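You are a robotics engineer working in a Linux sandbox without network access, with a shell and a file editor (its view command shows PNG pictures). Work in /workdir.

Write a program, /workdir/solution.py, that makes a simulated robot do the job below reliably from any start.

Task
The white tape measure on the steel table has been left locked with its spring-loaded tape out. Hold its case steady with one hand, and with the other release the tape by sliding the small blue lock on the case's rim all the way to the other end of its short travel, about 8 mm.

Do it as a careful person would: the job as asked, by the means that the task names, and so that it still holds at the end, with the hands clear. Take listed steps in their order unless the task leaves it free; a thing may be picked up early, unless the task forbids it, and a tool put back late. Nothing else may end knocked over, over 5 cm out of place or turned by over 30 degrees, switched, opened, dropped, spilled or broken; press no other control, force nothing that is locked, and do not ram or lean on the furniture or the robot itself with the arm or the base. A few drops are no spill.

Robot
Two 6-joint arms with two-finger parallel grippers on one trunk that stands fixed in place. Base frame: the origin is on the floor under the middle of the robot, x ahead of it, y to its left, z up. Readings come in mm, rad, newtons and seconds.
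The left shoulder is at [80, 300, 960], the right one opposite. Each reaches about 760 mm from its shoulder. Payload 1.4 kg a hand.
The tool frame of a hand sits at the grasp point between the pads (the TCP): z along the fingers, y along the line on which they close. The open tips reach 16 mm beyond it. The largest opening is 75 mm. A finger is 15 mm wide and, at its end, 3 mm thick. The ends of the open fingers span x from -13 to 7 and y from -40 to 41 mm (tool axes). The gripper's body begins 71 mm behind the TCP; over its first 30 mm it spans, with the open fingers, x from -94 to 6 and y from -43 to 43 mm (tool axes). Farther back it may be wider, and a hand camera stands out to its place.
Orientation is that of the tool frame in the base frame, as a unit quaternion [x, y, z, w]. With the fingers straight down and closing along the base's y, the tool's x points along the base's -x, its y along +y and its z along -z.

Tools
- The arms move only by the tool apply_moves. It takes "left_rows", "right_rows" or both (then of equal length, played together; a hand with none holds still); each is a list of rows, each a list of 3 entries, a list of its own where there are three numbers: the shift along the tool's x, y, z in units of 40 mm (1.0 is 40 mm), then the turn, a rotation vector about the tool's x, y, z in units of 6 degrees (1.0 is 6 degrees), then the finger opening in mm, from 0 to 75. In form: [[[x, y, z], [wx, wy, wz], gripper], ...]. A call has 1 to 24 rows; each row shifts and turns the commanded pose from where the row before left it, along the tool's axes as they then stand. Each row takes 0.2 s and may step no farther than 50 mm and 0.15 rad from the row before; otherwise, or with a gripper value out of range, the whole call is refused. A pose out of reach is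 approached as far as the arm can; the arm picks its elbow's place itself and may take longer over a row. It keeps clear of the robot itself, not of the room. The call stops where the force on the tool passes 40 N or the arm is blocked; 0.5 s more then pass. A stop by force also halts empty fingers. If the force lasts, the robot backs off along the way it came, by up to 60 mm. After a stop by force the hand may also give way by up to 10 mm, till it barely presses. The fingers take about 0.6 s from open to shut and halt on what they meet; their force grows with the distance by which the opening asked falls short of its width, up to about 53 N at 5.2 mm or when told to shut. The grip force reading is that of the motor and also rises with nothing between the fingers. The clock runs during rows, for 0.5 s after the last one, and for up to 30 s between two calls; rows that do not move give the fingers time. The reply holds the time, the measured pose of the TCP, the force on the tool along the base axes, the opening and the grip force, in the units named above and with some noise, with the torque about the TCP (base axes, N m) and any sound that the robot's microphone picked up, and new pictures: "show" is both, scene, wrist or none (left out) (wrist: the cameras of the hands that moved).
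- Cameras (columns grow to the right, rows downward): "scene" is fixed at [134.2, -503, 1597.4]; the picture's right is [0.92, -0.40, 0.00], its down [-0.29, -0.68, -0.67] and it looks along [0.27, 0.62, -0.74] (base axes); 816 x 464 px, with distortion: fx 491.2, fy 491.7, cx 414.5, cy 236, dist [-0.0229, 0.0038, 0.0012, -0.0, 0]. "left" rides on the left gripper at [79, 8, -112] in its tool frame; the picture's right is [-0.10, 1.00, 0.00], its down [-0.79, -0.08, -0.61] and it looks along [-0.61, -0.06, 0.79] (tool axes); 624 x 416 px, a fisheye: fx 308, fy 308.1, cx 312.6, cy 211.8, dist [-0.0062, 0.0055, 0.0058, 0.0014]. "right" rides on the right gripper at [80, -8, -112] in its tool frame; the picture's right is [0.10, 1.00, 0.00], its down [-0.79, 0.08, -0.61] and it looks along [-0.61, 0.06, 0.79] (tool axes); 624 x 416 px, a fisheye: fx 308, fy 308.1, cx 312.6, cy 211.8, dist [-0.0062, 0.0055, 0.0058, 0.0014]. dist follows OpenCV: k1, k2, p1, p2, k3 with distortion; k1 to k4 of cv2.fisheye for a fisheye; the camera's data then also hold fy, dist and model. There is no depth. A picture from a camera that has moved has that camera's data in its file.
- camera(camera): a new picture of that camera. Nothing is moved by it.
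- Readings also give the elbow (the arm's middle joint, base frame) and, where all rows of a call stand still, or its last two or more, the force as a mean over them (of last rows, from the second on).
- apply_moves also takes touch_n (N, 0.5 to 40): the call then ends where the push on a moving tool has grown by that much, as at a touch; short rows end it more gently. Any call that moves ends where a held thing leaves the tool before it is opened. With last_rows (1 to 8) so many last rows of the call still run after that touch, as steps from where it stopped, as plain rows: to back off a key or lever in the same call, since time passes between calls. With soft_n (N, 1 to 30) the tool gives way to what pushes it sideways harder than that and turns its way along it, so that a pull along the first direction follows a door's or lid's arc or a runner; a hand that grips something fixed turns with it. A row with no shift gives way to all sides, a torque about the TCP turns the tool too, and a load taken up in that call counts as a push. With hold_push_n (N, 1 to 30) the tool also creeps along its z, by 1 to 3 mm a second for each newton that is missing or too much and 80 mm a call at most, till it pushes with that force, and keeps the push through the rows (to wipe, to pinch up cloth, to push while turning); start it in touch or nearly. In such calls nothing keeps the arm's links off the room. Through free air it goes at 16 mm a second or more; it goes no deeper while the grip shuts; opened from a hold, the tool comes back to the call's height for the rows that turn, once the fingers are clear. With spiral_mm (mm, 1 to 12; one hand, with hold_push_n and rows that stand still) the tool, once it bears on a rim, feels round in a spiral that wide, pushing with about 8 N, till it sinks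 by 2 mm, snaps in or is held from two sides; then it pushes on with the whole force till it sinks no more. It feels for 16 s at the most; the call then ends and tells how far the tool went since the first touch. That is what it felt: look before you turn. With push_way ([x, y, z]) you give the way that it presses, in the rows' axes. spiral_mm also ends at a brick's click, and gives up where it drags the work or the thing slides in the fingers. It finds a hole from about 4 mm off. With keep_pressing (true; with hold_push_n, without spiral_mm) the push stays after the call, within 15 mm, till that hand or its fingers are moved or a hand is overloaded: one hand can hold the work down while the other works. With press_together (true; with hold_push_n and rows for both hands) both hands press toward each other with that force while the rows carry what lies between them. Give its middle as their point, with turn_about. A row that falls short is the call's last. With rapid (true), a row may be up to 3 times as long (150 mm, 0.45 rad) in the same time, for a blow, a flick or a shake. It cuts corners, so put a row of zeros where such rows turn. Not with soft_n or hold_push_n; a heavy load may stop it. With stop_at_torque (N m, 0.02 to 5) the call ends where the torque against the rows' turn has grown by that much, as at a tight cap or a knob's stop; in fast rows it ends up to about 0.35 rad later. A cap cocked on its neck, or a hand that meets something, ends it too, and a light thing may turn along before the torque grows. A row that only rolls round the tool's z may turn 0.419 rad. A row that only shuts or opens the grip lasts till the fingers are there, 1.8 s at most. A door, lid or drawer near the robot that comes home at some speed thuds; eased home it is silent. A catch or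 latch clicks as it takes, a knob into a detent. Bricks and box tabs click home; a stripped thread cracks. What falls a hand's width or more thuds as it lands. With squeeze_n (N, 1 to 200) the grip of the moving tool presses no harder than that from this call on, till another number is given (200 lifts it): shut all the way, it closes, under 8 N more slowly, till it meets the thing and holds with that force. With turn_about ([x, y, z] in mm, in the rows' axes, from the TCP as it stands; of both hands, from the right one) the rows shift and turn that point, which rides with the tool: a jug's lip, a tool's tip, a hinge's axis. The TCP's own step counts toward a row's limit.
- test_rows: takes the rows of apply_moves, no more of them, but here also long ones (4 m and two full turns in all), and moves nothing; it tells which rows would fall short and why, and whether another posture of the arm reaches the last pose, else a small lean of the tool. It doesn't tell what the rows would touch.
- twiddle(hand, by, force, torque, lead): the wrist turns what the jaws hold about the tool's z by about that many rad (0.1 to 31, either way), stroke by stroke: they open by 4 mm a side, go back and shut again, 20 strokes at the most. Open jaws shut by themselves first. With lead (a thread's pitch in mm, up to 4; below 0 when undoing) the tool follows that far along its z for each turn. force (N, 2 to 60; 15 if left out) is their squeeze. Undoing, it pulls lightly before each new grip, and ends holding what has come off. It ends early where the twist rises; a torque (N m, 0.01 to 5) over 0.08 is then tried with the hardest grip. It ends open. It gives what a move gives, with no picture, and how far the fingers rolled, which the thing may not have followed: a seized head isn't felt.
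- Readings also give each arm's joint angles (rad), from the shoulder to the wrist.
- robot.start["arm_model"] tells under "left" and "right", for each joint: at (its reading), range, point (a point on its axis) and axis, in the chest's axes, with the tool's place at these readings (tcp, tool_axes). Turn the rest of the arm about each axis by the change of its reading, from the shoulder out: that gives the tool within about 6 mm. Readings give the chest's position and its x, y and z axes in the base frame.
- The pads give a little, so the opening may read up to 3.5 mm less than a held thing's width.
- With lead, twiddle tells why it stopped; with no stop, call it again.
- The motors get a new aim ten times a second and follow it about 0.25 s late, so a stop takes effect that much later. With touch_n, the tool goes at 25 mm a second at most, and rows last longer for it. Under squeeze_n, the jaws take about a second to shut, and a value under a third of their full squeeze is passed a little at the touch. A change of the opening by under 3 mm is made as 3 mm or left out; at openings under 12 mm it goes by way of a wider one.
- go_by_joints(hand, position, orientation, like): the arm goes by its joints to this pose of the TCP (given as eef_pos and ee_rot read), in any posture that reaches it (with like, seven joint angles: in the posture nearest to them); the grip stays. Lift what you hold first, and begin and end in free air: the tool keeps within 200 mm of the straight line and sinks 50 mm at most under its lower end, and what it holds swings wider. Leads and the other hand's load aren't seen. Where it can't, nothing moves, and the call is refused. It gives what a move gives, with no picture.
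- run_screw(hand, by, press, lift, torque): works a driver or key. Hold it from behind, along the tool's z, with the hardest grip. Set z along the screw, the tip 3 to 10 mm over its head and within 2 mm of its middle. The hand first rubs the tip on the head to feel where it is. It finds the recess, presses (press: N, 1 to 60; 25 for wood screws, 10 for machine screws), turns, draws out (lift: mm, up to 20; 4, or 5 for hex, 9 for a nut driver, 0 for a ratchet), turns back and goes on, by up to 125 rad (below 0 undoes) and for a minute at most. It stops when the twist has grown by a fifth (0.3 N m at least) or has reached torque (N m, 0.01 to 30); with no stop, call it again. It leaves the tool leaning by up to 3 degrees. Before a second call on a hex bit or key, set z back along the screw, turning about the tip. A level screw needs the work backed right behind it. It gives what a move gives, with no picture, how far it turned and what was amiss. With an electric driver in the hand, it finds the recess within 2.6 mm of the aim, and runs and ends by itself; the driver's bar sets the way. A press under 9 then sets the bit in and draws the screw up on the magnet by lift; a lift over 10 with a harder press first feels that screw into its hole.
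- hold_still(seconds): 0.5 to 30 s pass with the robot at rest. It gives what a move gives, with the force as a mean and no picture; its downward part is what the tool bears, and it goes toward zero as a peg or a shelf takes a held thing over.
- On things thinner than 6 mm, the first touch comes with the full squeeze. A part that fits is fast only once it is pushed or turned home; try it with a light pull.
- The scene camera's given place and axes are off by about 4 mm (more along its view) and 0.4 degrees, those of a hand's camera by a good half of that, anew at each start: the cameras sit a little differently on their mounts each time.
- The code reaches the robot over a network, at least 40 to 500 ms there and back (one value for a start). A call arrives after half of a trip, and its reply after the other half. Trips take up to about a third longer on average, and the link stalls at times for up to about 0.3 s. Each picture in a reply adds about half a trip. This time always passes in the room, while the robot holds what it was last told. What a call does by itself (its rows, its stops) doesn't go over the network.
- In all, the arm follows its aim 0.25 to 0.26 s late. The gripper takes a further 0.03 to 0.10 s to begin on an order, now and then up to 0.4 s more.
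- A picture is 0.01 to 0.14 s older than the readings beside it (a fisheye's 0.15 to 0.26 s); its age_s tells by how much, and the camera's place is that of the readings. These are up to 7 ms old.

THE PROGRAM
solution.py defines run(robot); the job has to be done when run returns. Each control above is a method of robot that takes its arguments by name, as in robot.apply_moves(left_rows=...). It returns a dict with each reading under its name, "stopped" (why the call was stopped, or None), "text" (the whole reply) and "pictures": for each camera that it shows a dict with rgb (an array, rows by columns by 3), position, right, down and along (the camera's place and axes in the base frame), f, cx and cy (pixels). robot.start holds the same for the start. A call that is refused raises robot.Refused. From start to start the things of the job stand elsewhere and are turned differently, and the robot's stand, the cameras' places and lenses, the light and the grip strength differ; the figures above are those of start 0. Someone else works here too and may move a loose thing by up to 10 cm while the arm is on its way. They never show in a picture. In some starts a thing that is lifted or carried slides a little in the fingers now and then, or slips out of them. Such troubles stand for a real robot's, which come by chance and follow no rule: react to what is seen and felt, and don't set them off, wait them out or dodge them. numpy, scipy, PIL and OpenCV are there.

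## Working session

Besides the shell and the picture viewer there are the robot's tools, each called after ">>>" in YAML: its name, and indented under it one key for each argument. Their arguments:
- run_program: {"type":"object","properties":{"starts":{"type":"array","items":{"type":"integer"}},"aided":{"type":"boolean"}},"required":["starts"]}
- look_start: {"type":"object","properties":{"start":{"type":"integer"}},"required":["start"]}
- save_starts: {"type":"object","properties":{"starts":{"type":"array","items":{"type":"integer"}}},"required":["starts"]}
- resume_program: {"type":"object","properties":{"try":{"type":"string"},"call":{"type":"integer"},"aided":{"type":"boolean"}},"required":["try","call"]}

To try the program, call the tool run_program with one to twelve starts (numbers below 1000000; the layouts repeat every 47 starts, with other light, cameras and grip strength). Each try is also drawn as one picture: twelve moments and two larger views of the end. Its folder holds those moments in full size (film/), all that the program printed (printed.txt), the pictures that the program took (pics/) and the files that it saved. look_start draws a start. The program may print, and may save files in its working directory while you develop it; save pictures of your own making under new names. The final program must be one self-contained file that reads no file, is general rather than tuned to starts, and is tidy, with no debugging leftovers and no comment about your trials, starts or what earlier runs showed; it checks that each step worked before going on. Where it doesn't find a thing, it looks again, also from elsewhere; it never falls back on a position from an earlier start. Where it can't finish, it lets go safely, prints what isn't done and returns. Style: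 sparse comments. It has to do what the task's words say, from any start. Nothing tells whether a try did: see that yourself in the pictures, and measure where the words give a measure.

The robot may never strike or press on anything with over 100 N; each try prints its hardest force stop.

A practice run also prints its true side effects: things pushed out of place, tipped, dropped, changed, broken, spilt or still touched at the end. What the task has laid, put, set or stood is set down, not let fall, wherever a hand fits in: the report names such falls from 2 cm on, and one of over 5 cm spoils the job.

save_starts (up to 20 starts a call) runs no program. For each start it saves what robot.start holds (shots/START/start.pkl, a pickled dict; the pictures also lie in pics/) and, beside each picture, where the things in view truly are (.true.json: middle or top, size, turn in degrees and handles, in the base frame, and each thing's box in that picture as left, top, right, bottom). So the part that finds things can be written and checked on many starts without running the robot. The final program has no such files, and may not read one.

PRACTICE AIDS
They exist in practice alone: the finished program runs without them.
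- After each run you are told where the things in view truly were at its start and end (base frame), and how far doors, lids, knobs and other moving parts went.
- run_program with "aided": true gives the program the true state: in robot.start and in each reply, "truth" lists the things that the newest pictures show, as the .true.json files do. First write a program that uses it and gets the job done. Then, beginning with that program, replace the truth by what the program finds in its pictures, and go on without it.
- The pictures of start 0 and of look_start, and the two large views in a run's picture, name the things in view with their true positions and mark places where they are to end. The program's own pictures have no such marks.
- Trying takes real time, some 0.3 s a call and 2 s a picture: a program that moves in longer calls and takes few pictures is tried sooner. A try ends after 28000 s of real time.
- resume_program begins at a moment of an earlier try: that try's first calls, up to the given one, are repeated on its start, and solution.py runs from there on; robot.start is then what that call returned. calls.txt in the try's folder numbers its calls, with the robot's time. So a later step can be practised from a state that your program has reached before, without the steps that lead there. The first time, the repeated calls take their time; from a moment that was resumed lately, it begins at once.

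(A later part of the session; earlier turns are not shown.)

>>> run_program:
  starts: [5,28,2,7]
  aided: true

```text
start 5: the program ran to its end; ended at 281 s after 267 calls; force stops 0; side effects: none; picture: runs/016_start5/film.png
truly, at the start (base frame, mm): second tape measure middle [621.0, 244.0, 885.0], turned -149.0 degrees; second tape lock slider middle [631.0, 201.0, 885.0], slid to 8.0 (shut 0.0, open 8.0); second tape hook middle [507.0, 215.0, 885.0], slid to 90.5 (shut 0.0, open 275.0); second fourth tape length middle [564.0, 248.0, 885.0], slid to 35.5 (shut 0.0, open 220.0)
truly, at the end (base frame, mm): second tape measure middle [624.0, 247.0, 885.0], turned -145.0 degrees; second tape lock slider middle [637.0, 206.0, 885.0], slid to 7.2 (shut 0.0, open 8.0); second tape hook middle [513.0, 212.0, 885.0], slid to 89.2 (shut 0.0, open 275.0); second fourth tape length middle [568.0, 248.0, 885.0], slid to 34.2 (shut 0.0, open 220.0)
truly, parts that move: second tape lock slider slides from 0 (shut) to 8 (open) mm: 8 at the start, 7.2 to 8 on the way, 7.2 at the end; second tape hook slides from 0 (shut) to 275 (open) mm: 90.5 at the start, 89.2 to 90.5 on the way, 89.2 at the end; second fourth tape length slides from 0 (shut) to 220 (open) mm: 35.5 at the start, 34.2 to 35.5 on the way, 34.2 at the end; second third tape length slides from 0 (shut) to 165 (open) mm: -0 at the start, -0 to -0 on the way, -0 at the end; second first tape length slides from 0 (shut) to 55 (open) mm: -0 at the start, -0 to -0 on the way, -0 at the end
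'lean': 0.49, 'opening': 0.0, 'point': [27.54, 44.4, 0.31]} z [-0.77 -0.43 -0.47] x [-0.47  0.88 -0.03]
       room=42.5
36 217s r bring ok 110 37 case [625.6 246.6 897.5] -145.4 tilt [ 0.5 -1.9] tip [24.  37.8 63.2] F [-8. -1. -0.] L 7.5 | [624.0, 247.0] -145.0 lock 7.3
37 220s r bring ok 78 20 case [625.2 246.5 897.6] -146.0 tilt [ 0.5 -1.9] tip [30.  48.8 32.5] F [-9. -1. -2.] L 7.0 | [624.0, 247.0] -145.0 lock 7.3
38 223s r bring ok 78 31 case [622.8 247.2 896.6] -143.8 tilt [ 1.1 -1.8] tip [32.3 49.3 14.8] F [-3. -0.  2.] L 8.25 | [624.0, 247.0] -145.0 lock 7.3
39 225s r bring ok 76 28 case [625.7 244.4 896.3] -143.9 tilt [ 1.1 -2. ] tip [33.5 46.9 -1.9] F [9. 0. 1.] L 8.5 | [624.0, 247.0] -145.0 lock 7.3
40 227s r bring ok 77 32 case [625.6 244.9 896.5] -144.4 tilt [ 1.1 -2. ] tip [32.2 50.4  2.3] F [4. 0. 0.] L 8.25 | [624.0, 247.0] -145.0 lock 7.3
41 229s r bring ok 69 29 case [622.2 248.3 896. ] -143.7 tilt [ 1.1 -1.9] tip [29.3 51.2  2.5] F [1. 1. 2.] L None | [624.0, 247.0] -145.0 lock 7.3
42 231s r bring ok 73 28 case [623.1 248.  896.4] -144.8 tilt [ 1.1 -2.2] tip [30.8 45.8 -3.7] F [8. 1. 1.] L 7.5 | [624.0, 247.0] -145.0 lock 7.3
43 233s r bring ok 75 28 case [623.7 247.6 897.2] -145.0 tilt [ 0.9 -2.4] tip [31.2 45.3 -6.2] F [-2. -1. -2.] L 7.75 | [624.0, 247.0] -145.0 lock 7.3
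44 235s r bring ok 74 29 case [624.  246.9 896.9] -144.2 tilt [ 1.1 -2. ] tip [30.6 45.4  1.7] F [-4. -0. -2.] L 8.0 | [624.0, 247.0] -145.0 lock 7.2
45 237s r slide ok 77 33 case [624.2 245.5 894.4] -143.8 tilt [ 1.3 -1.8] tip [24.2 43.  11.3] F [14. -0.  2.] L 8.25 | [624.0, 247.0] -145.0 lock 7.2
       force=0 gone=4.1 left=8.25 off=[-3.3 -1.4 11. ] brace=None shift=[ 0.2 -1.4 -2.5] lag=15.0
Setback: the fingers slipped off the lock.
46 276s l check ok 162 49 case [630.9 240.2 898. ] -144.8 tilt [-4.5  1. ] tip [58.4 28.6 61.4] F [ 4. -6. -2.] L 7.75 | [624.0, 247.0] -145.0 lock 7.2
Setback: the lock is 8 mm short of its stop.
Not done: the lock isn't known to be at the other end.
mount left [([-0.4, 1.0, 6.0], 0.9), ([-0.6, 1.0, 6.2], 0.93), ([-0.5, 1.0, 6.2], 0.96), ([-0.5, 1.0, 6.2], 0.97), ([-0.6, 1.0, 6.2], 0.92), ([-0.5, 1.0, 6.2], 0.99), ([-0.6, 1.0, 6.2], 0.93), ([-0.4, 1.0, 6.2], 0.92), ([-0.4, 1.0, 6.1], 0.92), ([-0.4, 1.0, 6.0], 0.93), ([-0.4, 1.0, 6.1], 0.92)]
mount right [([-0.6, 0.9, 1.7], 0.97), ([-0.2, 1.1, 1.4], 0.74), ([-0.6, 0.9, 1.7], 0.99), ([-0.3, 1.0, 1.5], 0.86), ([-0.2, 1.1, 1.5], 0.75), ([-0.6, 1.0, 1.6], 0.83), ([-0.3, 1.1, 1.4], 0.79)]

start 28: the program ran to its end; ended at 260 s after 223 calls; force stops 0; side effects: none; picture: runs/016_start28/film.png
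truly, at the start (base frame, mm): second tape measure middle [513.0, 52.0, 885.0], turned -54.0 degrees; second tape lock slider middle [555.0, 65.0, 885.0], slid to 8.0 (shut 0.0, open 8.0); second tape hook middle [551.0, -59.0, 885.0], slid to 90.5 (shut 0.0, open 275.0); second first tape length middle [493.0, 24.0, 885.0], slid to -0.0 (shut 0.0, open 55.0); second fourth tape length middle [514.0, -5.0, 885.0], slid to 35.5 (shut 0.0, open 220.0)
truly, at the end (base frame, mm): second tape measure middle [513.0, 53.0, 885.0], turned -54.0 degrees; second tape lock slider middle [552.0, 71.0, 885.0], slid to 1.4 (shut 0.0, open 8.0); second tape hook middle [498.0, 15.0, 885.0], slid to -0.0 (shut 0.0, open 275.0)
truly, parts that move: second tape lock slider slides from 0 (shut) to 8 (open) mm: 8 at the start, 1.4 to 8 on the way, 1.4 at the end; second tape hook slides from 0 (shut) to 275 (open) mm: 90.5 at the start, -0 to 90.5 on the way, -0 at the end; second first tape length slides from 0 (shut) to 55 (open) mm: -0 at the start, -0 to -0 on the way, -0 at the end; second fourth tape length slides from 0 (shut) to 220 (open) mm: 35.5 at the start, -0 to 35.5 on the way, -0 at the end
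 [514.7  53.6 889.8] -51.9 tilt [2.9 1. ] tip [31.3 43.1  4.6] F [5. 3. 2.] L None | [513.0, 53.0] -54.0 lock 5.2
       force=2.4 gone=3.1 left=None off=[-3.9 -1.6  1. ] brace=[  0.95   0.24 -14.48] shift=[ 1.1  2.4 -2.4] lag=21.5
35 188s l slide ok 81 25 case [514.6  53.7 889.6] -51.9 tilt [2.8 1. ] tip [29.5 43.1  4.4] F [6. 3. 2.] L None | [513.0, 53.0] -54.0 lock 3.5
       force=2.4 gone=5.1 left=None off=[-5.7 -1.6  0.7] brace=[  0.95   0.24 -14.48] shift=[ 0.9  2.6 -2.5] lag=26.3
36 191s l slide ok 81 26 case [514.7  53.1 889.5] -52.0 tilt [2.7 0.9] tip [27.9 43.1  4.5] F [7. 3. 3.] L None | [513.0, 53.0] -54.0 lock 1.9
       force=2.4 gone=6.6 left=None off=[-7.3 -1.6  0.9] brace=[  0.95   0.24 -14.48] shift=[ 1.1  2.  -2.6] lag=24.2
37 195s l slide ok 82 27 case [515.1  53.8 890.6] -52.0 tilt [2.7 1.1] tip [27.8 43.1  4.5] F [7. 4. 2.] L None | [513.0, 53.0] -54.0 lock 1.8
       force=2.4 gone=6.8 left=None off=[-7.5 -1.6  0.8] brace=[  0.95   0.24 -14.48] shift=[ 1.4  2.7 -1.6] lag=23.3
38 199s l slide ok 80 26 case [513.6  54.  889.4] -52.0 tilt [3.  0.9] tip [27.7 43.1  4.4] F [ 2. -1.  2.] L None | [513.0, 53.0] -54.0 lock 1.6
       force=3.2 gone=7.0 left=None off=[-7.6 -1.6  0.8] brace=[  1.49   0.37 -14.42] shift=[-0.   2.9 -2.7] lag=34.0
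39 202s l slide ok 82 26 case [513.4  54.3 888.7] -51.9 tilt [3.  0.7] tip [27.5 43.2  4.4] F [6. 2. 4.] L None | [513.0, 53.0] -54.0 lock 1.5
       force=4.0 gone=7.1 left=None off=[-7.7 -1.5  0.7] brace=[  2.04   0.51 -14.35] shift=[-0.2  3.2 -3.4] lag=45.6
40 210s l slide ok 61 26 case [514.7  52.5 890.4] -52.0 tilt [3.1 0.9] tip [29.8 46.7 16.8] F [-5. -6. -1.] L 3.0 | [513.0, 53.0] -54.0 lock 1.4
41 213s l slide ok 60 24 case [512.5  49.9 891.1] -52.2 tilt [3.5 0.7] tip [31.6 49.8 39.4] F [ 1.  1. -2.] L 2.5 | [513.0, 53.0] -54.0 lock 1.4
42 251s l check ok 118 59 case [513.5  53.7 884.3] -51.4 tilt [0.8 1.4] tip [-4.4 22.6 86.1] F [1. 0. 2.] L 1.75 | [513.0, 53.0] -54.0 lock 1.4
Setback: the lock is 2 mm short of its stop.
Not done: the lock isn't known to be at the other end.
mount left [([-0.3, -1.3, 0.1], 0.76), ([-0.2, -1.4, 0.2], 0.94), ([-0.2, -1.3, 0.3], 0.85), ([-0.2, -1.4, 0.2], 0.99), ([-0.2, -1.4, 0.1], 0.93), ([0.1, -1.3, -0.4], 0.99), ([0.0, -1.3, -0.2], 0.83)]
mount right [([-0.1, 3.8, -1.4], 0.93), ([-0.1, 3.8, -1.7], 0.9), ([-0.1, 3.8, -1.5], 1.0), ([-0.1, 3.8, -1.4], 0.99), ([-0.0, 3.9, -1.7], 0.94), ([-0.1, 3.8, -1.4], 1.0), ([-0.0, 3.8, -1.5], 1.0), ([-0.0, 3.9, -1.6], 0.92)]

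start 2: the program ran to its end; ended at 118 s after 98 calls; force stops 0; side effects: none; picture: runs/016_start2/film.png
truly, at the start (base frame, mm): second tape measure middle [556.0, 23.0, 885.0], turned -63.0 degrees; second tape lock slider middle [600.0, 29.0, 885.0], slid to 8.0 (shut 0.0, open 8.0); second tape hook middle [576.0, -93.0, 885.0], slid to 90.5 (shut 0.0, open 275.0); second fourth tape length middle [548.0, -33.0, 885.0], slid to 35.5 (shut 0.0, open 220.0)
truly, at the end (base frame, mm): second tape measure middle [556.0, 23.0, 885.0], turned -63.0 degrees; second tape lock slider middle [600.0, 30.0, 885.0], slid to 8.0 (shut 0.0, open 8.0); second fourth tape length middle [548.0, -33.0, 885.0], slid to 35.3 (shut 0.0, open 220.0); second tape hook middle [576.0, -93.0, 885.0], slid to 90.3 (shut 0.0, open 275.0)
truly, parts that move: second tape lock slider slides from 0 (shut) to 8 (open) mm: 8 at the start, 8 to 8 on the way, 8 at the end; second tape hook slides from 0 (shut) to 275 (open) mm: 90.5 at the start, 90.3 to 90.5 on the way, 90.3 at the end; second fourth tape length slides from 0 (shut) to 220 (open) mm: 35.5 at the start, 35.3 to 35.5 on the way, 35.3 at the end; second first tape length slides from 0 (shut) to 55 (open) mm: -0 at the start, -0 to -0 on the way, -0 at the end
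 None | [556.0, 23.0] -63.0 lock 8.0
9 88s l choose ok 101 57 case [555.6  20.2 883.7] -63.6 tilt [ 0.7 -0.1] tip [-15.2  12.1  95.4] F [-3. -4. -1.] L 8.25 | [556.0, 23.0] -63.0 lock 8.0
    hold right {'room': 9.61, 'cost': 3.26, 'p': [-0.05, 12.13, 33.08], 'q': [0.39, 0.9, 1.07, 0.46, 1.14, 1.12], 'foot': [6.3, -3.0, 16.0], 'strength': 6.94, 'point': [-10.0, 18.0, 20.0], 'opening': 0.0} z [-0.35  0.67 -0.66] x [-0.87 -0.5  -0.05]
    slide left {'cost': 4.16, 'p': [25.92, 45.27, 15.55], 'q': [0.31, 1.15, 0.57, 0.82, 1.14, 0.87], 'way': [0.62, 0.0, 0.79], 'strength': 7.23, 'lean': 0.0, 'opening': 0.0, 'point': [36.55, 46.55, 3.66]} z [ 0.66  0.08 -0.74] x [-0.   -0.99 -0.11]
      
10 100s r hold ok 166 59 case [556.5  20.4 878.1] -62.3 tilt [3.1 0.5] tip [-4.3 17.8 89.2] F [-1. -7. -2.] L None | [556.0, 23.0] -63.0 lock 8.0
11 103s r hold ok 152 58 case [558.2  20.4 878.4] -62.2 tilt [3.4 0.5] tip [-6.4 18.1 45.6] F [-1. -3. -0.] L None | [556.0, 23.0] -63.0 lock 8.0
12 105s r hold ok 151 58 case [559.9  19.4 879.6] -62.3 tilt [3.3 0.4] tip [-5.9 20.  32.8] F [-1. -7. -1.] L None | [556.0, 23.0] -63.0 lock 8.0
13 106s r hold ok 125 57 case [560.6  18.7 879.8] -62.4 tilt [3.1 0.3] tip [-6.1 21.2 26.4] F [-0. -3.  1.] L None | [556.0, 23.0] -63.0 lock 8.0
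14 109s r hold ok 106 46 case [560.5  17.9 878.5] -62.6 tilt [3.2 0.8] tip [-5.  22.7 21.4] F [-1.  0.  4.] L None | [556.0, 23.0] -63.0 lock 8.0
       press=[ 0.  0. -4.] miss=[ 0.7 -0.1 -1.2] lag=28.8
15 112s r hold ok 102 44 case [559.4  16.5 876. ] -62.6 tilt [3.4 1.3] tip [-4.9 22.7 21.2] F [-1. -6.  8.] L None | [556.0, 23.0] -63.0 lock 8.0
       press=[  0.   0. -10.] miss=[ 0.7 -0.1 -1.3] lag=80.6
  stopped: stopped in row 3 (right hand): the arm was blocked (hand on something outside); the commanded pose is now the measured one
  > stopped in row 3 (right hand): the arm was blocked (hand on something outside); the commanded pose is now the measured one
Setback: the right arm was held up: stopped in row 3 (right hand): the arm was blocked (hand on something outside); the commanded pose is now the measured one.
Not done: the lock isn't known to be at the other end.
mount left [([-0.7, 3.5, 0.9], 0.75), ([-0.7, 3.6, 0.9], 0.93), ([-0.5, 3.5, 0.4], 0.79), ([-0.7, 3.6, 0.9], 0.94), ([-0.6, 3.5, 0.6], 0.71)]
mount right [([2.5, -1.3, 0.2], 0.93), ([2.3, -1.4, 0.4], 0.72), ([2.5, -1.4, 0.1], 0.97), ([2.4, -1.3, 0.2], 0.97), ([2.5, -1.3, 0.2], 0.92), ([2.4, -1.3, 0.2], 1.0), ([2.4, -1.3, 0.3], 0.97)]

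start 7: the program ran to its end; ended at 160 s after 155 calls; force stops 0; side effects: none; picture: runs/016_start7/film.png
truly, at the start (base frame, mm): second tape measure middle [621.0, 186.0, 885.0], turned -67.0 degrees; second tape lock slider middle [665.0, 189.0, 885.0], slid to 8.0 (shut 0.0, open 8.0); second first tape length middle [595.0, 163.0, 885.0], slid to -0.0 (shut 0.0, open 55.0); second fourth tape length middle [609.0, 131.0, 885.0], slid to 35.5 (shut 0.0, open 220.0); second tape hook middle [632.0, 69.0, 885.0], slid to 90.5 (shut 0.0, open 275.0)
truly, at the end (base frame, mm): second tape measure middle [620.0, 186.0, 885.0], turned -67.0 degrees; second tape lock slider middle [664.0, 190.0, 885.0], slid to 8.0 (shut 0.0, open 8.0); second fourth tape length middle [608.0, 131.0, 885.0], slid to 35.0 (shut 0.0, open 220.0); second tape hook middle [632.0, 69.0, 885.0], slid to 90.0 (shut 0.0, open 275.0)
truly, parts that move: second tape lock slider slides from 0 (shut) to 8 (open) mm: 8 at the start, 8 to 8 on the way, 8 at the end; second first tape length slides from 0 (shut) to 55 (open) mm: -0 at the start, -0 to -0 on the way, -0 at the end; second fourth tape length slides from 0 (shut) to 220 (open) mm: 35.5 at the start, 35 to 35.5 on the way, 35 at the end; second tape hook slides from 0 (shut) to 275 (open) mm: 90.5 at the start, 90 to 90.5 on the way, 90 at the end
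] -66.9 tilt [3.2 0.5] tip [47.8 51.6 61.9] F [-4. -7. -1.] L None | [621.0, 186.0] -67.0 lock 8.0
24 134s r choose ok 71 22 case [624.1 191.6 889.6] -68.4 tilt [2.6 1.2] tip [13.5  9.  91.9] F [-1.  3.  0.] L None | [620.0, 186.0] -67.0 lock 8.0
    hold right {'room': 7.17, 'cost': 8.39, 'p': [12.5, -5.21, 27.61], 'q': [0.67, 1.19, 0.87, -0.16, 1.68, 1.56], 'foot': [6.3, -3.0, 16.0], 'strength': 2.88, 'point': [4.0, 8.0, 20.0], 'opening': 0.0} z [-0.17  0.95 -0.27] x [-0.98 -0.19 -0.06]
    slide left {'cost': 6.91, 'p': [42.69, 41.39, 6.91], 'q': [0.03, 1.22, 0.58, 0.65, 0.98, 0.9], 'way': [0.45, 0.03, 0.89], 'strength': 5.17, 'lean': 0.06, 'opening': 0.0, 'point': [54.46, 45.92, -2.94]} z [ 0.74  0.28 -0.62] x [ 0.27 -0.96 -0.11]
      
25 138s r hold ok 65 17 case [624.6 190.9 887.7] -68.6 tilt [2.9 1.6] tip [ 9.7  7.3 96.9] F [ 0. -1.  1.] L None | [620.0, 186.0] -67.0 lock 8.0
26 142s r hold ok 64 12 case [620.  189.9 893.8] -68.1 tilt [2.5 0.2] tip [ 9.7 15.2 47.6] F [-0. -0.  1.] L None | [620.0, 186.0] -67.0 lock 8.0
27 144s r hold ok 63 15 case [620.4 186.9 898.6] -68.7 tilt [ 1.  -0.4] tip [ 8.3 12.5 28.3] F [-5. 16. -3.] L None | [620.0, 186.0] -67.0 lock 8.0
28 146s r hold ok 145 43 case [615.4 189.6 902.7] -66.5 tilt [-0.9 -2.7] tip [13.6 15.3 33. ] F [-2.  8. -2.] L None | [620.0, 186.0] -67.0 lock 8.0
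29 148s r hold ok 96 17 case [616.  186.8 901.2] -66.6 tilt [-0.9 -2.6] tip [ 7.1  9.9 24.7] F [-1. -2.  1.] L None | [620.0, 186.0] -67.0 lock 8.0
30 152s r hold ok 101 24 case [615.3 187.4 898.8] -66.6 tilt [-0.9 -2.3] tip [ 8.7 10.  21.8] F [-1.  1.  3.] L None | [620.0, 186.0] -67.0 lock 8.0
       press=[ 0.  0. -4.] miss=[-1.1  0.  -1.4] lag=55.4
  stopped: stopped in row 3 (right hand): the arm was blocked (hand on something outside); the commanded pose is now the measured one
  > stopped in row 3 (right hand): the arm was blocked (hand on something outside); the commanded pose is now the measured one
Setback: the right arm was held up: stopped in row 3 (right hand): the arm was blocked (hand on something outside); the commanded pose is now the measured one.
Not done: the lock isn't known to be at the other end.
mount left [([3.0, 0.2, -1.3], 0.74), ([3.0, 0.2, -1.4], 1.0), ([2.9, 0.2, -1.5], 0.94), ([3.0, 0.2, -1.6], 0.99), ([3.0, 0.1, -1.3], 0.94)]
mount right [([1.5, 1.1, 1.6], 0.97), ([1.7, 1.2, 1.3], 0.76), ([1.5, 1.1, 1.7], 0.97), ([1.4, 1.1, 1.7], 0.97), ([1.9, 1.3, 1.0], 0.75), ([1.4, 1.1, 1.7], 0.97), ([1.4, 1.1, 1.7], 0.97)]
```

```bash
cd /workdir && ls && wc -l src/* dev.py && cat src/a_geo.py
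```

```text
ba.py
base.py
ctl.py
dev.py
e1.py
e2.py
e3.py
e4.py
edges.py
kin.py
lay.pkl
mk.sh
mont.py
pics
plan.py
pp.pkl
runs
scenefits.pkl
sheet.py
shots
show.py
solution.py
sph.py
src
src_v1
start0
summ.py
t1.py
t10.py
t11.py
t12.py
t13.py
t14.py
t15.py
t16.py
t2.py
t3.py
t4.py
t5.py
t6.py
t7.py
t8.py
t9.py
tips.py
view
vis.py
wristfits.pkl
x1.py
x2.py
  164 src/a_geo.py
  228 src/b_vis.py
  215 src/c_plan.py
  118 src/d_arm.py
  225 src/e_job.py
   63 dev.py
 1013 total
"""Release a tape measure: one hand presses the case to the table, the other slides its lock.

Case axes: x along the tape, y toward the lock, z up, from the middle of the case.
"""
from contextlib import suppress
from types import SimpleNamespace

import cv2
import numpy as np
from scipy.spatial.transform import Rotation as Rot

UP = np.array([0, 0, 1.])
TABLE_Z = 865.


class Setback(Exception):
    """A step did not work out; the hands let go and the job is begun again."""


def unit(v):
    v = np.asarray(v, float)
    return v / np.linalg.norm(v, axis=-1, keepdims=True)


def rotz(angle):
    return Rot.from_euler('z', angle).as_matrix()


def yaw_of(R):
    return np.arctan2(R[1, 0], R[0, 0])


def angle_between(A, B):
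    return np.arccos(np.clip(((A * B).sum((-1, -2)) - 1) / 2, -1, 1))


def grid(*axes):
    return np.stack(np.meshgrid(*axes, indexing='ij'), -1).reshape(-1, len(axes))


def directions(azimuths, elevations):
    a, e = np.radians(grid(azimuths, elevations)).T
    return np.c_[np.cos(a) * np.cos(e), np.sin(a) * np.cos(e), np.sin(e)]


# Arms

SIDE = {'left': -1, 'right': 1}
JOINT_LOW = np.array([-2.583, -1.536, .035, -1.536, .035, -2.059])
JOINT_HIGH = np.array([3.019, 2.059, 3.054, 1.536, 3.107, 2.059])
STIFFNESS = np.array([80, 80, 80, 10, 10, 10.])  # N m / rad
FRICTION_LAG = np.array([.003, .012, .008, .006, .005, .003])  # rad
MOST_GIVE = 110.  # mm between the commanded and the measured pose
OFFSET, UPPER, FORE, WRIST, ELBOW_KINK = 20., 264., 252.24, 74., .2402
TOOL = np.array([44, 0, 166.3])
TIP = np.array([0, 0, 16.])
CAMERA = np.array([80, 0, -112.])


def shoulder(hand):
    return np.array([60, -300. * SIDE[hand], 960])


def inverse(hand, p, R):
    """Joint angles, and the reach to spare, for one or many tool poses."""
    p, R, s = np.atleast_2d(p), R.reshape(-1, 3, 3), SIDE[hand]
    c = p - R @ TOOL - shoulder(hand)
    azimuth = np.arctan2(c[:, 1], c[:, 0])
    R = rotz(-azimuth[:, None]) @ R
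    pitch = (np.arctan2(R[:, 0, 2], R[:, 2, 2]) + np.pi / 2) % (2 * np.pi) - np.pi / 2
    yaw = -np.arcsin(np.clip(R[:, 1, 2], -1, 1))
    roll = np.arctan2(R[:, 1, 0], R[:, 1, 1])
    out = np.hypot(c[:, 0], c[:, 1]) - WRIST * np.sin(pitch) - OFFSET
    high = c[:, 2] - WRIST * np.cos(pitch)
    span = np.hypot(out, high)
    bend = np.arccos(np.clip((span ** 2 - UPPER ** 2 - FORE ** 2) / (2 * UPPER * FORE), -1, 1))
    lean = np.arctan2(out, high) - np.arctan2(FORE * np.sin(bend), UPPER + FORE * np.cos(bend))
    elbow = bend + ELBOW_KINK
    q = np.c_[s * azimuth, lean, elbow, pitch - lean - elbow, np.pi / 2 + s * yaw, s * roll]
    return q, UPPER + FORE - span


def links(hand, q):
    """Elbow, wrist, the hand's root and the tool's axes."""
    s = SIDE[hand]
    out = np.c_[np.cos(s * q[:, 0]), np.sin(s * q[:, 0]), 0 * q[:, 0]]
    pitch = q[:, 1:4].sum(1)

    def along(angle):
        return out * np.sin(angle)[:, None] + UP * np.cos(angle)[:, None]

    elbow = shoulder(hand) + OFFSET * out + UPPER * along(q[:, 1])
    wrist = elbow + FORE * along(q[:, 1] + q[:, 2] - ELBOW_KINK)
    R = Rot.from_euler('ZY', np.c_[s * q[:, 0], pitch]) * Rot.from_euler('XZ', s * (q[:, 4:] - [np.pi / 2, 0]))
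    return elbow, wrist, wrist + WRIST * along(pitch), along(pitch - np.pi / 2), R.as_matrix()


def forward(hand, q):
    _, _, root, _, R = links(hand, np.atleast_2d(q))
    return root + R @ TOOL, R


def joint_room(q):
    return np.minimum(q - JOINT_LOW, JOINT_HIGH - q).min(-1)


def raised(hand, q, height):
    """The same posture swung up at the shoulder, which is always within reach."""
    q = np.array(np.atleast_2d(q))
    q[:, 1] -= height / (np.linalg.norm((forward(hand, q)[0] - shoulder(hand))[:, :2], axis=1) - OFFSET)
    return q


def give(hand, q, point, force):
    """How far each joint has to aim past q for a point of the tool to bear with this force."""
    def work(q):
        p, R = forward(hand, q)
        return ((p + (R * point[..., None, :]).sum(-1)) * force).sum(1)

    return np.stack([work(q + d) - work(q) for d in 1e-5 * np.eye(6)], 1) / 1e-2 / STIFFNESS


def bearable(hand, q, point, force):
    """How many times this force the arm can bring to bear without counting as blocked."""
    return MOST_GIVE / np.linalg.norm(forward(hand, q + give(hand, q, point, force))[0] - forward(hand, q)[0], axis=1)


def body_balls(hand, q, opening):
    """Balls that cover the fingers (the first 16), the hand with its camera and the forearm."""
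    fingers = ((0, 0, 10, 7), (-6, 0, -4, 13), (-7, 4, -24, 15), (-27, 4, -22, 14),
               (-7, 9, -46, 17), (-34, 9, -44, 17), (-60, 9, -50, 17), (-82, 9, -54, 16))
    balls = [(x, s * (opening / 2 + y), z, r) for s in (-1, 1) for x, y, z, r in fingers]
    balls += [(x, y, -78, 27) for x in (-74, -44, -14) for y in (-23, 23)]
    balls += [(-44, 0, -112, 36), (-44, 0, -160, 38), (88, 0, -122, 26)] + [(x, 0, -124, 13) for x in (10, 35, 60)]
    balls = np.array(balls, float)
    elbow, wrist, root, ahead, R = links(hand, np.atleast_2d(q))
    arm = [root + 62 * ahead, (root + wrist) / 2] + [wrist + (elbow - wrist) * t for t in np.linspace(0, 1, 6)]
    on_hand = root[:, None] + np.einsum('nij,kj->nki', R, balls[:, :3] + TOOL)
    return np.concatenate([on_hand, np.stack(arm, 1)], 1), np.r_[balls[:, 3], [42] * len(arm)]


def gap(a, b):
    (A, ra), (B, rb) = a, b
    square = (A * A).sum(-1)[..., :, None] + (B * B).sum(-1)[..., None, :] - 2 * A @ B.swapaxes(-1, -2)
    return (np.sqrt(np.maximum(square, 0)) - ra[:, None] - rb).min((-1, -2))


# The tape measure

HALF = np.array([40.1, 38.05, 20.])
CORNERS = (((1, 1), 28.7), ((-1, 1), 19.2), ((-1, -1), 19.2), ((1, -1), 6.2))
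FILLET = 4.
LABEL = np.array([23., 11.])
LOCK_AT, LOCK_HALF, TRAVEL = np.array([14., 42., 0.]), np.array([12., 3., 8.]), 8.


def case_extent(n):
    level = np.hypot(n[:, 0], n[:, 1])
    rim = np.max([n[:, :2] @ (sign * (HALF[:2] - r)) + (r - FILLET) * level for sign, r in CORNERS], 0)
    return rim + (HALF[2] - FILLET) * abs(n[:, 2]) + FILLET


def lock_extent(n):
    return n @ LOCK_AT + abs(n) @ (LOCK_HALF - 1) + 1
```

```bash
cd /workdir && cat src/b_vis.py
```

```text
# Seeing

class View:
    """A picture with its camera's place and axes in the base frame."""

    def __init__(self, picture):
        self.lens = picture
        self.rgb = picture['rgb'].astype(np.float32)
        self.eye = np.array(picture['position'], float)
        u, _, v = np.linalg.svd(np.c_[picture['right'], picture['down'], picture['along']])
        self.axes = u @ v

    def pixel(self, points):
        x, y, z = np.moveaxis((points - self.eye) @ self.axes, -1, 0)
        lens, k = self.lens, self.lens['dist']
        if lens['model'] == 'fisheye':
            r = np.hypot(x, y) + 1e-9
            t = np.arctan2(r, z)
            s = t * np.polyval([*k[3::-1], 1], t * t) / r
            u, v = x * s, y * s
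        else:
            x, y = x / np.maximum(z, 1), y / np.maximum(z, 1)
            r2 = np.minimum(x * x + y * y, 3)
            s = np.polyval([k[4], k[1], k[0], 1], r2)
            u = x * s + 2 * k[2] * x * y + k[3] * (r2 + 2 * x * x)
            v = y * s + 2 * k[3] * x * y + k[2] * (r2 + 2 * y * y)
        return np.stack([u * lens['f'] + lens['cx'], v * lens['fy'] + lens['cy']], -1)

    def across(self, points, tangents, sides):
        """Pixels of edge points, the edges' direction there and their normals toward the given sides."""
        uv = self.pixel(points)
        along = unit(self.pixel(points + .3 * tangents) - uv)
        normal = along[:, ::-1] * [-1, 1]
        return uv, along, normal * np.sign(((self.pixel(points + .3 * sides) - uv) * normal).sum(1))[:, None]


def sample(image, uv):
    uv = np.clip(uv, -9, 9999).astype(np.float32)
    return cv2.remap(image, uv[..., 0], uv[..., 1], cv2.INTER_CUBIC)


def open_finger_edges(opening):
    rows = []
    for s in (-1, 1):
        y = s * (opening / 2 + .285)
        rows += [(6.3, y + s * (2.72 + .178 * d), 16 - d, 0, s * .178, -1, 0, s, 0) for d in np.linspace(1.5, 26, 14)]
        rows += [(-6 - .91 * d, y + s * .033 * d, 16 - d, -.91, 0, -1, 0, -s, 0) for d in np.linspace(2, 26, 14)]
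        rows += [(x, y, 16, 1, 0, 0, 0, -s, 0) for x in np.linspace(-4, 4.3, 5)]
        rows += [(6.3, y + s * t, 16, 0, 1, 0, 0, 0, 1) for t in (.95, 1.35, 1.75)]
    return np.split(np.array(rows), 3, axis=1)


def mount_error(view, p, R, opening):
    """How far a hand's camera sits from its stated place, found from the open fingers, and how surely."""
    points, tangents, sides = (v @ R.T for v in open_finger_edges(opening))
    points = points + p
    grey = cv2.GaussianBlur(view.rgb.mean(2), (0, 0), .7)
    normal = view.across(points, tangents, sides)[2]
    shifts = grid(np.arange(-8, 8.1, .5), np.arange(-8, 8.1, .5), np.arange(-10, 10.1, 1)) @ view.axes.T
    uv = view.pixel(points - shifts[:, None])
    step = np.log((sample(grey, uv + normal) + 15) / (sample(grey, uv - normal) + 15))
    shift = shifts[np.clip(np.maximum(step, -.4 * step), 0, .25).mean(1).argmax()]
    s = np.arange(-2.5, 2.51, .25)
    for _ in range(3):
        uv = view.pixel(points - shift)
        profile = sample(grey, uv[:, None] + normal[:, None] * s[:, None])
        slope = abs(profile[:, 4:] - profile[:, :-4])
        peak = np.maximum(slope - .6 * slope.max(1, keepdims=True), 0)
        offset = peak @ s[2:-2] / (peak.sum(1) + 1e-6)
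        good = (slope.argmax(1) % (len(s) - 5) > 0) & (slope.max(1) > 3)
        J = np.stack([((view.pixel(points - shift - .01 * e) - uv) * normal).sum(1) / .01 for e in np.eye(3)], 1)
        weight = good / (1 + (offset / .6) ** 2) ** 2
        shift = shift + np.linalg.solve(J.T @ (J * weight[:, None]) + .01 * np.eye(3), J.T @ (weight * offset))
    return R.T @ shift, (good & (abs(offset) < .7)).mean()


def rim_points():
    points, normals = [], []
    middles = [sign * (HALF[:2] - r) for sign, r in CORNERS]
    for i, (on_corner, on_side) in enumerate(((16, 10), (12, 11), (12, 18), (3, 14))):
        j = (i + 1) % 4
        a = (i + np.r_[(np.arange(on_corner) + .5) / on_corner, np.ones(on_side)]) * np.pi / 2
        t = np.r_[np.zeros(on_corner), (np.arange(on_side) + .5) / on_side][:, None]
        n = np.c_[np.cos(a), np.sin(a)]
        points.append((middles[i] + CORNERS[i][1] * n) * (1 - t) + (middles[j] + CORNERS[j][1] * n) * t)
        normals.append(n)
    return (np.pad(np.vstack(v), ((0, 0), (0, 1))) for v in (points, normals))


RIM, RIM_NORMAL = rim_points()
WHITE_POINTS = grid(np.linspace(-28, 28, 9), (-28, -22, -16, 17, 22, 27), [HALF[2]])
ON_LABEL, ON_OUTLINE, ON_BAND = range(3)


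def case_edges(eye):
    """Edge points seen from eye, their tangents, the way to their darker side, their kind and if they show."""
    parts = []
    for out, count in (((1, 0), 10), ((-1, 0), 10), ((0, 1), 20), ((0, -1), 20)):
        label, out = np.r_[LABEL, 0], np.array([*out, 0.])
        along = np.cross(UP, out)
        points = HALF[2] * UP + out * label + np.linspace(-1, 1, count)[:, None] * along * (label - 1.5)
        parts.append((points, along + 0 * points, -out + 0 * points, [ON_LABEL] * count, [True] * count))
    along = np.cross(UP, RIM_NORMAL)
    core = RIM - (FILLET + .5) * RIM_NORMAL + (HALF[2] - FILLET) * UP
    sight = unit(eye - core)
    facing = (sight * RIM_NORMAL).sum(1)
    out = unit(RIM_NORMAL * sight[:, 2:] - UP * facing[:, None])
    parts.append((core + FILLET * out, along, out, [ON_OUTLINE] * len(RIM), facing < -.05))
    for height, inset, least in ((9.2, .9, .1), (-7.75, .25, .2)):
        points = RIM + height * UP - inset * RIM_NORMAL
        facing = (unit(eye - points) * RIM_NORMAL).sum(1)
        parts.append((points, along, -np.sign(height) * UP + 0 * points, [ON_BAND] * len(RIM), facing > least))
    return [np.concatenate(x) for x in zip(*parts)]


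def placed_edges(view, p, R):
    points, tangents, sides, kind, shows = case_edges(R.T @ (view.eye - p))
    return p + points @ R.T, tangents @ R.T, sides @ R.T, kind, shows


def trace_edges(view, p, R, reach):
    """Where the case's edges lie in the picture, within reach pixels of where this pose puts them."""
    points, tangents, sides, kind, shows = placed_edges(view, p, R)
    uv, along, normal = view.across(points, tangents, sides)
    s = np.arange(-reach - 3, reach + 3.01, .5)
    line = uv[:, None] + normal[:, None] * s[:, None]
    profile = sum(sample(view.rgb, line + k * along[:, None]) for k in (-1, 0, 1)) / 3
    white = np.percentile(sample(view.rgb, view.pixel(p + WHITE_POINTS @ R.T)[None])[0], 80, axis=0) + 1
    profile = np.maximum(profile / white, .01)
    level = (profile * np.array([[1, 0, 0], [1 / 3] * 3, [0, 0, 1]])[kind][:, None]).sum(-1)
    drop, s = (level[:, :-2] - level[:, 2:])[:, 5:-5], s[6:-6]
    light, dark = profile[:, 2:-10], profile[:, 10:-2]
    tint = dark[..., 2] / dark[..., 0]
    plain = abs(np.log(light[..., 2] / light[..., 0])) < .25
    fitting = np.choose(kind[:, None], [plain & (light.min(-1) > .35) & (tint > 1.25),
                                        plain & (light.min(-1) > .45),
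                                        (tint < .87) & (dark.mean(-1) < .75)])
    score = np.where(fitting, drop, 0) * (1 - .3 * (s / (reach + 1)) ** 2)
    row, i = np.arange(len(uv)), np.clip(score.argmax(1), 1, len(s) - 2)
    a, b, c = drop[row, i - 1], drop[row, i], drop[row, i + 1]
    offset = s[i] + .5 * np.clip(.5 * (a - c) / np.minimum(a - 2 * b + c, -1e-6), -1, 1)
    shows = shows & (uv > 3).all(1) & (uv < np.array(view.rgb.shape[1::-1]) - 4).all(1)
    return uv + normal * offset[:, None], normal, kind, shows & (score[row, i] > .03) & (b >= a) & (b >= c)


def fit_case(view, p, R, tilt=4., height=12., reaches=(8, 6, 4, 3, 2, 2)):
    """Refine the case's pose on its edges; tilt (degrees) and height (mm) tell how far these may be off."""
    start_height, start_up, glow = p[2], R[:2, 2], .2

    def moved(x):
        return p + R @ x[3:6], R @ Rot.from_rotvec(x[:3]).as_matrix()

    def misfit(x):
        p1, R1 = moved(x)
        edge = ((uv - view.pixel(placed_edges(view, p1, R1)[0])) * normal).sum(1) - (glow + x[6]) * (kind != ON_BAND)
        return np.r_[edge[good], np.degrees(R1[:2, 2] - start_up) / tilt, (p1[2] - start_height) / height, (glow + x[6] - .2) / .4]

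    for reach in reaches:
        uv, normal, kind, good = trace_edges(view, p, R, reach)
        if good.sum() < 20:
            return SimpleNamespace(p=p, R=R, edges=0, label=0)
        x, steps = np.zeros(7), np.array([1e-4] * 3 + [1e-2] * 4)
        error = misfit(x)
        J = np.stack([(misfit(d) - error) / h for d, h in zip(np.diag(steps), steps)], 1)
        for scale in np.maximum(.35 * reach * np.array([2, 2, 2, 1, 1, 1, 1, 1]), .5):
            rest = (error + J @ x)[:-4]
            weight = np.r_[np.where(kind[good] == ON_LABEL, 4, 2) / (1 + (rest / scale) ** 2) ** 2, 1, 1, 1, 1]
            x = -np.linalg.solve(J.T @ (J * weight[:, None]) + 1e-6 * np.eye(7), J.T @ (weight * error))
        (p, R), glow = moved(x), glow + x[6]
    matched = kind[good][abs(misfit(np.zeros(7))[:-4]) < .9]
    return SimpleNamespace(p=p, R=R, edges=len(matched), label=int((matched == ON_LABEL).sum()))


def search_case(view, p, R, half, turns, count=1):
    """Likely poses within half mm of this one in the plane of its top, turned by one of turns."""
    mm, border = 1.5, 40
    axis = np.arange(-half - border * mm, half + border * mm, mm)
    plane = grid(axis, axis, [HALF[2]]).reshape(len(axis), len(axis), 3)
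    red = cv2.GaussianBlur(sample(view.rgb[..., 0], view.pixel(p + plane @ R.T)), (0, 0), 1.)
    slopes = np.array([cv2.Sobel(red, cv2.CV_32F, 0, 1), cv2.Sobel(red, cv2.CV_32F, 1, 0)]) / 8
    slopes /= np.sqrt((slopes ** 2).sum(0) + (.06 * red + 3) ** 2)
    points, _, sides, kind, _ = case_edges(1e4 * UP)
    weight = np.array([1.5, 1, 0])[kind]
    scores = np.zeros((len(turns), *red.shape), np.float32)
    for score, turn in zip(scores, turns):
        cells = tuple(np.round(points @ rotz(turn).T / mm).astype(int).T[:2] + border)
        for slope, side in zip(slopes, rotz(turn) @ sides.T):
            kernel = np.zeros((2 * border + 1,) * 2, np.float32)
            np.add.at(kernel, cells, -side * weight / weight.sum())
            score += cv2.filter2D(slope, -1, kernel)
    scores, plane = scores[:, border:-border, border:-border], plane[border:-border, border:-border] * [1, 1, 0]
    found = []
    for _ in range(count):
        k, i, j = np.unravel_index(scores.argmax(), scores.shape)
        found.append(SimpleNamespace(p=p + R @ plane[i, j], R=R @ rotz(turns[k]), score=scores[k, i, j]))
        scores[:, max(i - 8, 0):i + 9, max(j - 8, 0):j + 9] = -1
    return found


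def lock_left(view, case):
    """How many mm the lock still has to go, or None where the picture doesn't show it well."""
    eye = case.R.T @ (view.eye - case.p)
    around = LOCK_AT - [TRAVEL / 2, 0, 0]
    across = unit(np.cross(eye - around, [1, 0, 0]))
    points = around + grid(np.arange(-26, 26.1, .5), np.arange(-12, 12.1, .5)) @ [unit(np.cross(across, eye - around)), across]
    colour = sample(view.rgb, view.pixel(case.p + points @ case.R.T)[None])[0].clip(0) + 8
    tint = np.log(colour[:, 2] / colour[:, 0])

    def entry(normals, extents):
        slope = (points - eye) @ normals.T
        t = (extents - normals @ eye) / np.where(slope == 0, 1e-9, slope)
        first, last = np.where(slope < 0, t, 0).max(1), np.where(slope < 0, np.inf, t).min(1)
        return np.where(first < last, first, np.inf)

    normals = directions(np.arange(0, 360, 15), (-90, 0, 30, 60, 90))
    on_case = entry(normals, case_extent(normals))
    normals, lefts = unit(grid(*[(-1, 0, 1)] * 3)[np.arange(27) != 13]), np.arange(-4, 12.1, .25)
    covers = np.array([entry(normals, lock_extent(normals) + (left - TRAVEL) * normals[:, 0] - .2) < on_case for left in lefts])
    always, ever = covers[abs(lefts - TRAVEL / 2) <= TRAVEL / 2].all(0), covers.any(0)
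    if always.sum() < 80 or ever.sum() < 1.35 * covers.sum(1).max():
        return None
    plain, full = np.percentile(tint[~ever], 85), np.median(tint[always])
    blue = np.clip((tint - plain) / max(full - plain, .01), 0, 1)
    best = (covers @ (2 * blue - 1)).argmax()
    if full - plain > .1 and blue[covers[best] & ~always].mean() > .55 and blue[ever & ~covers[best]].mean() < .15:
        return lefts[best]
```

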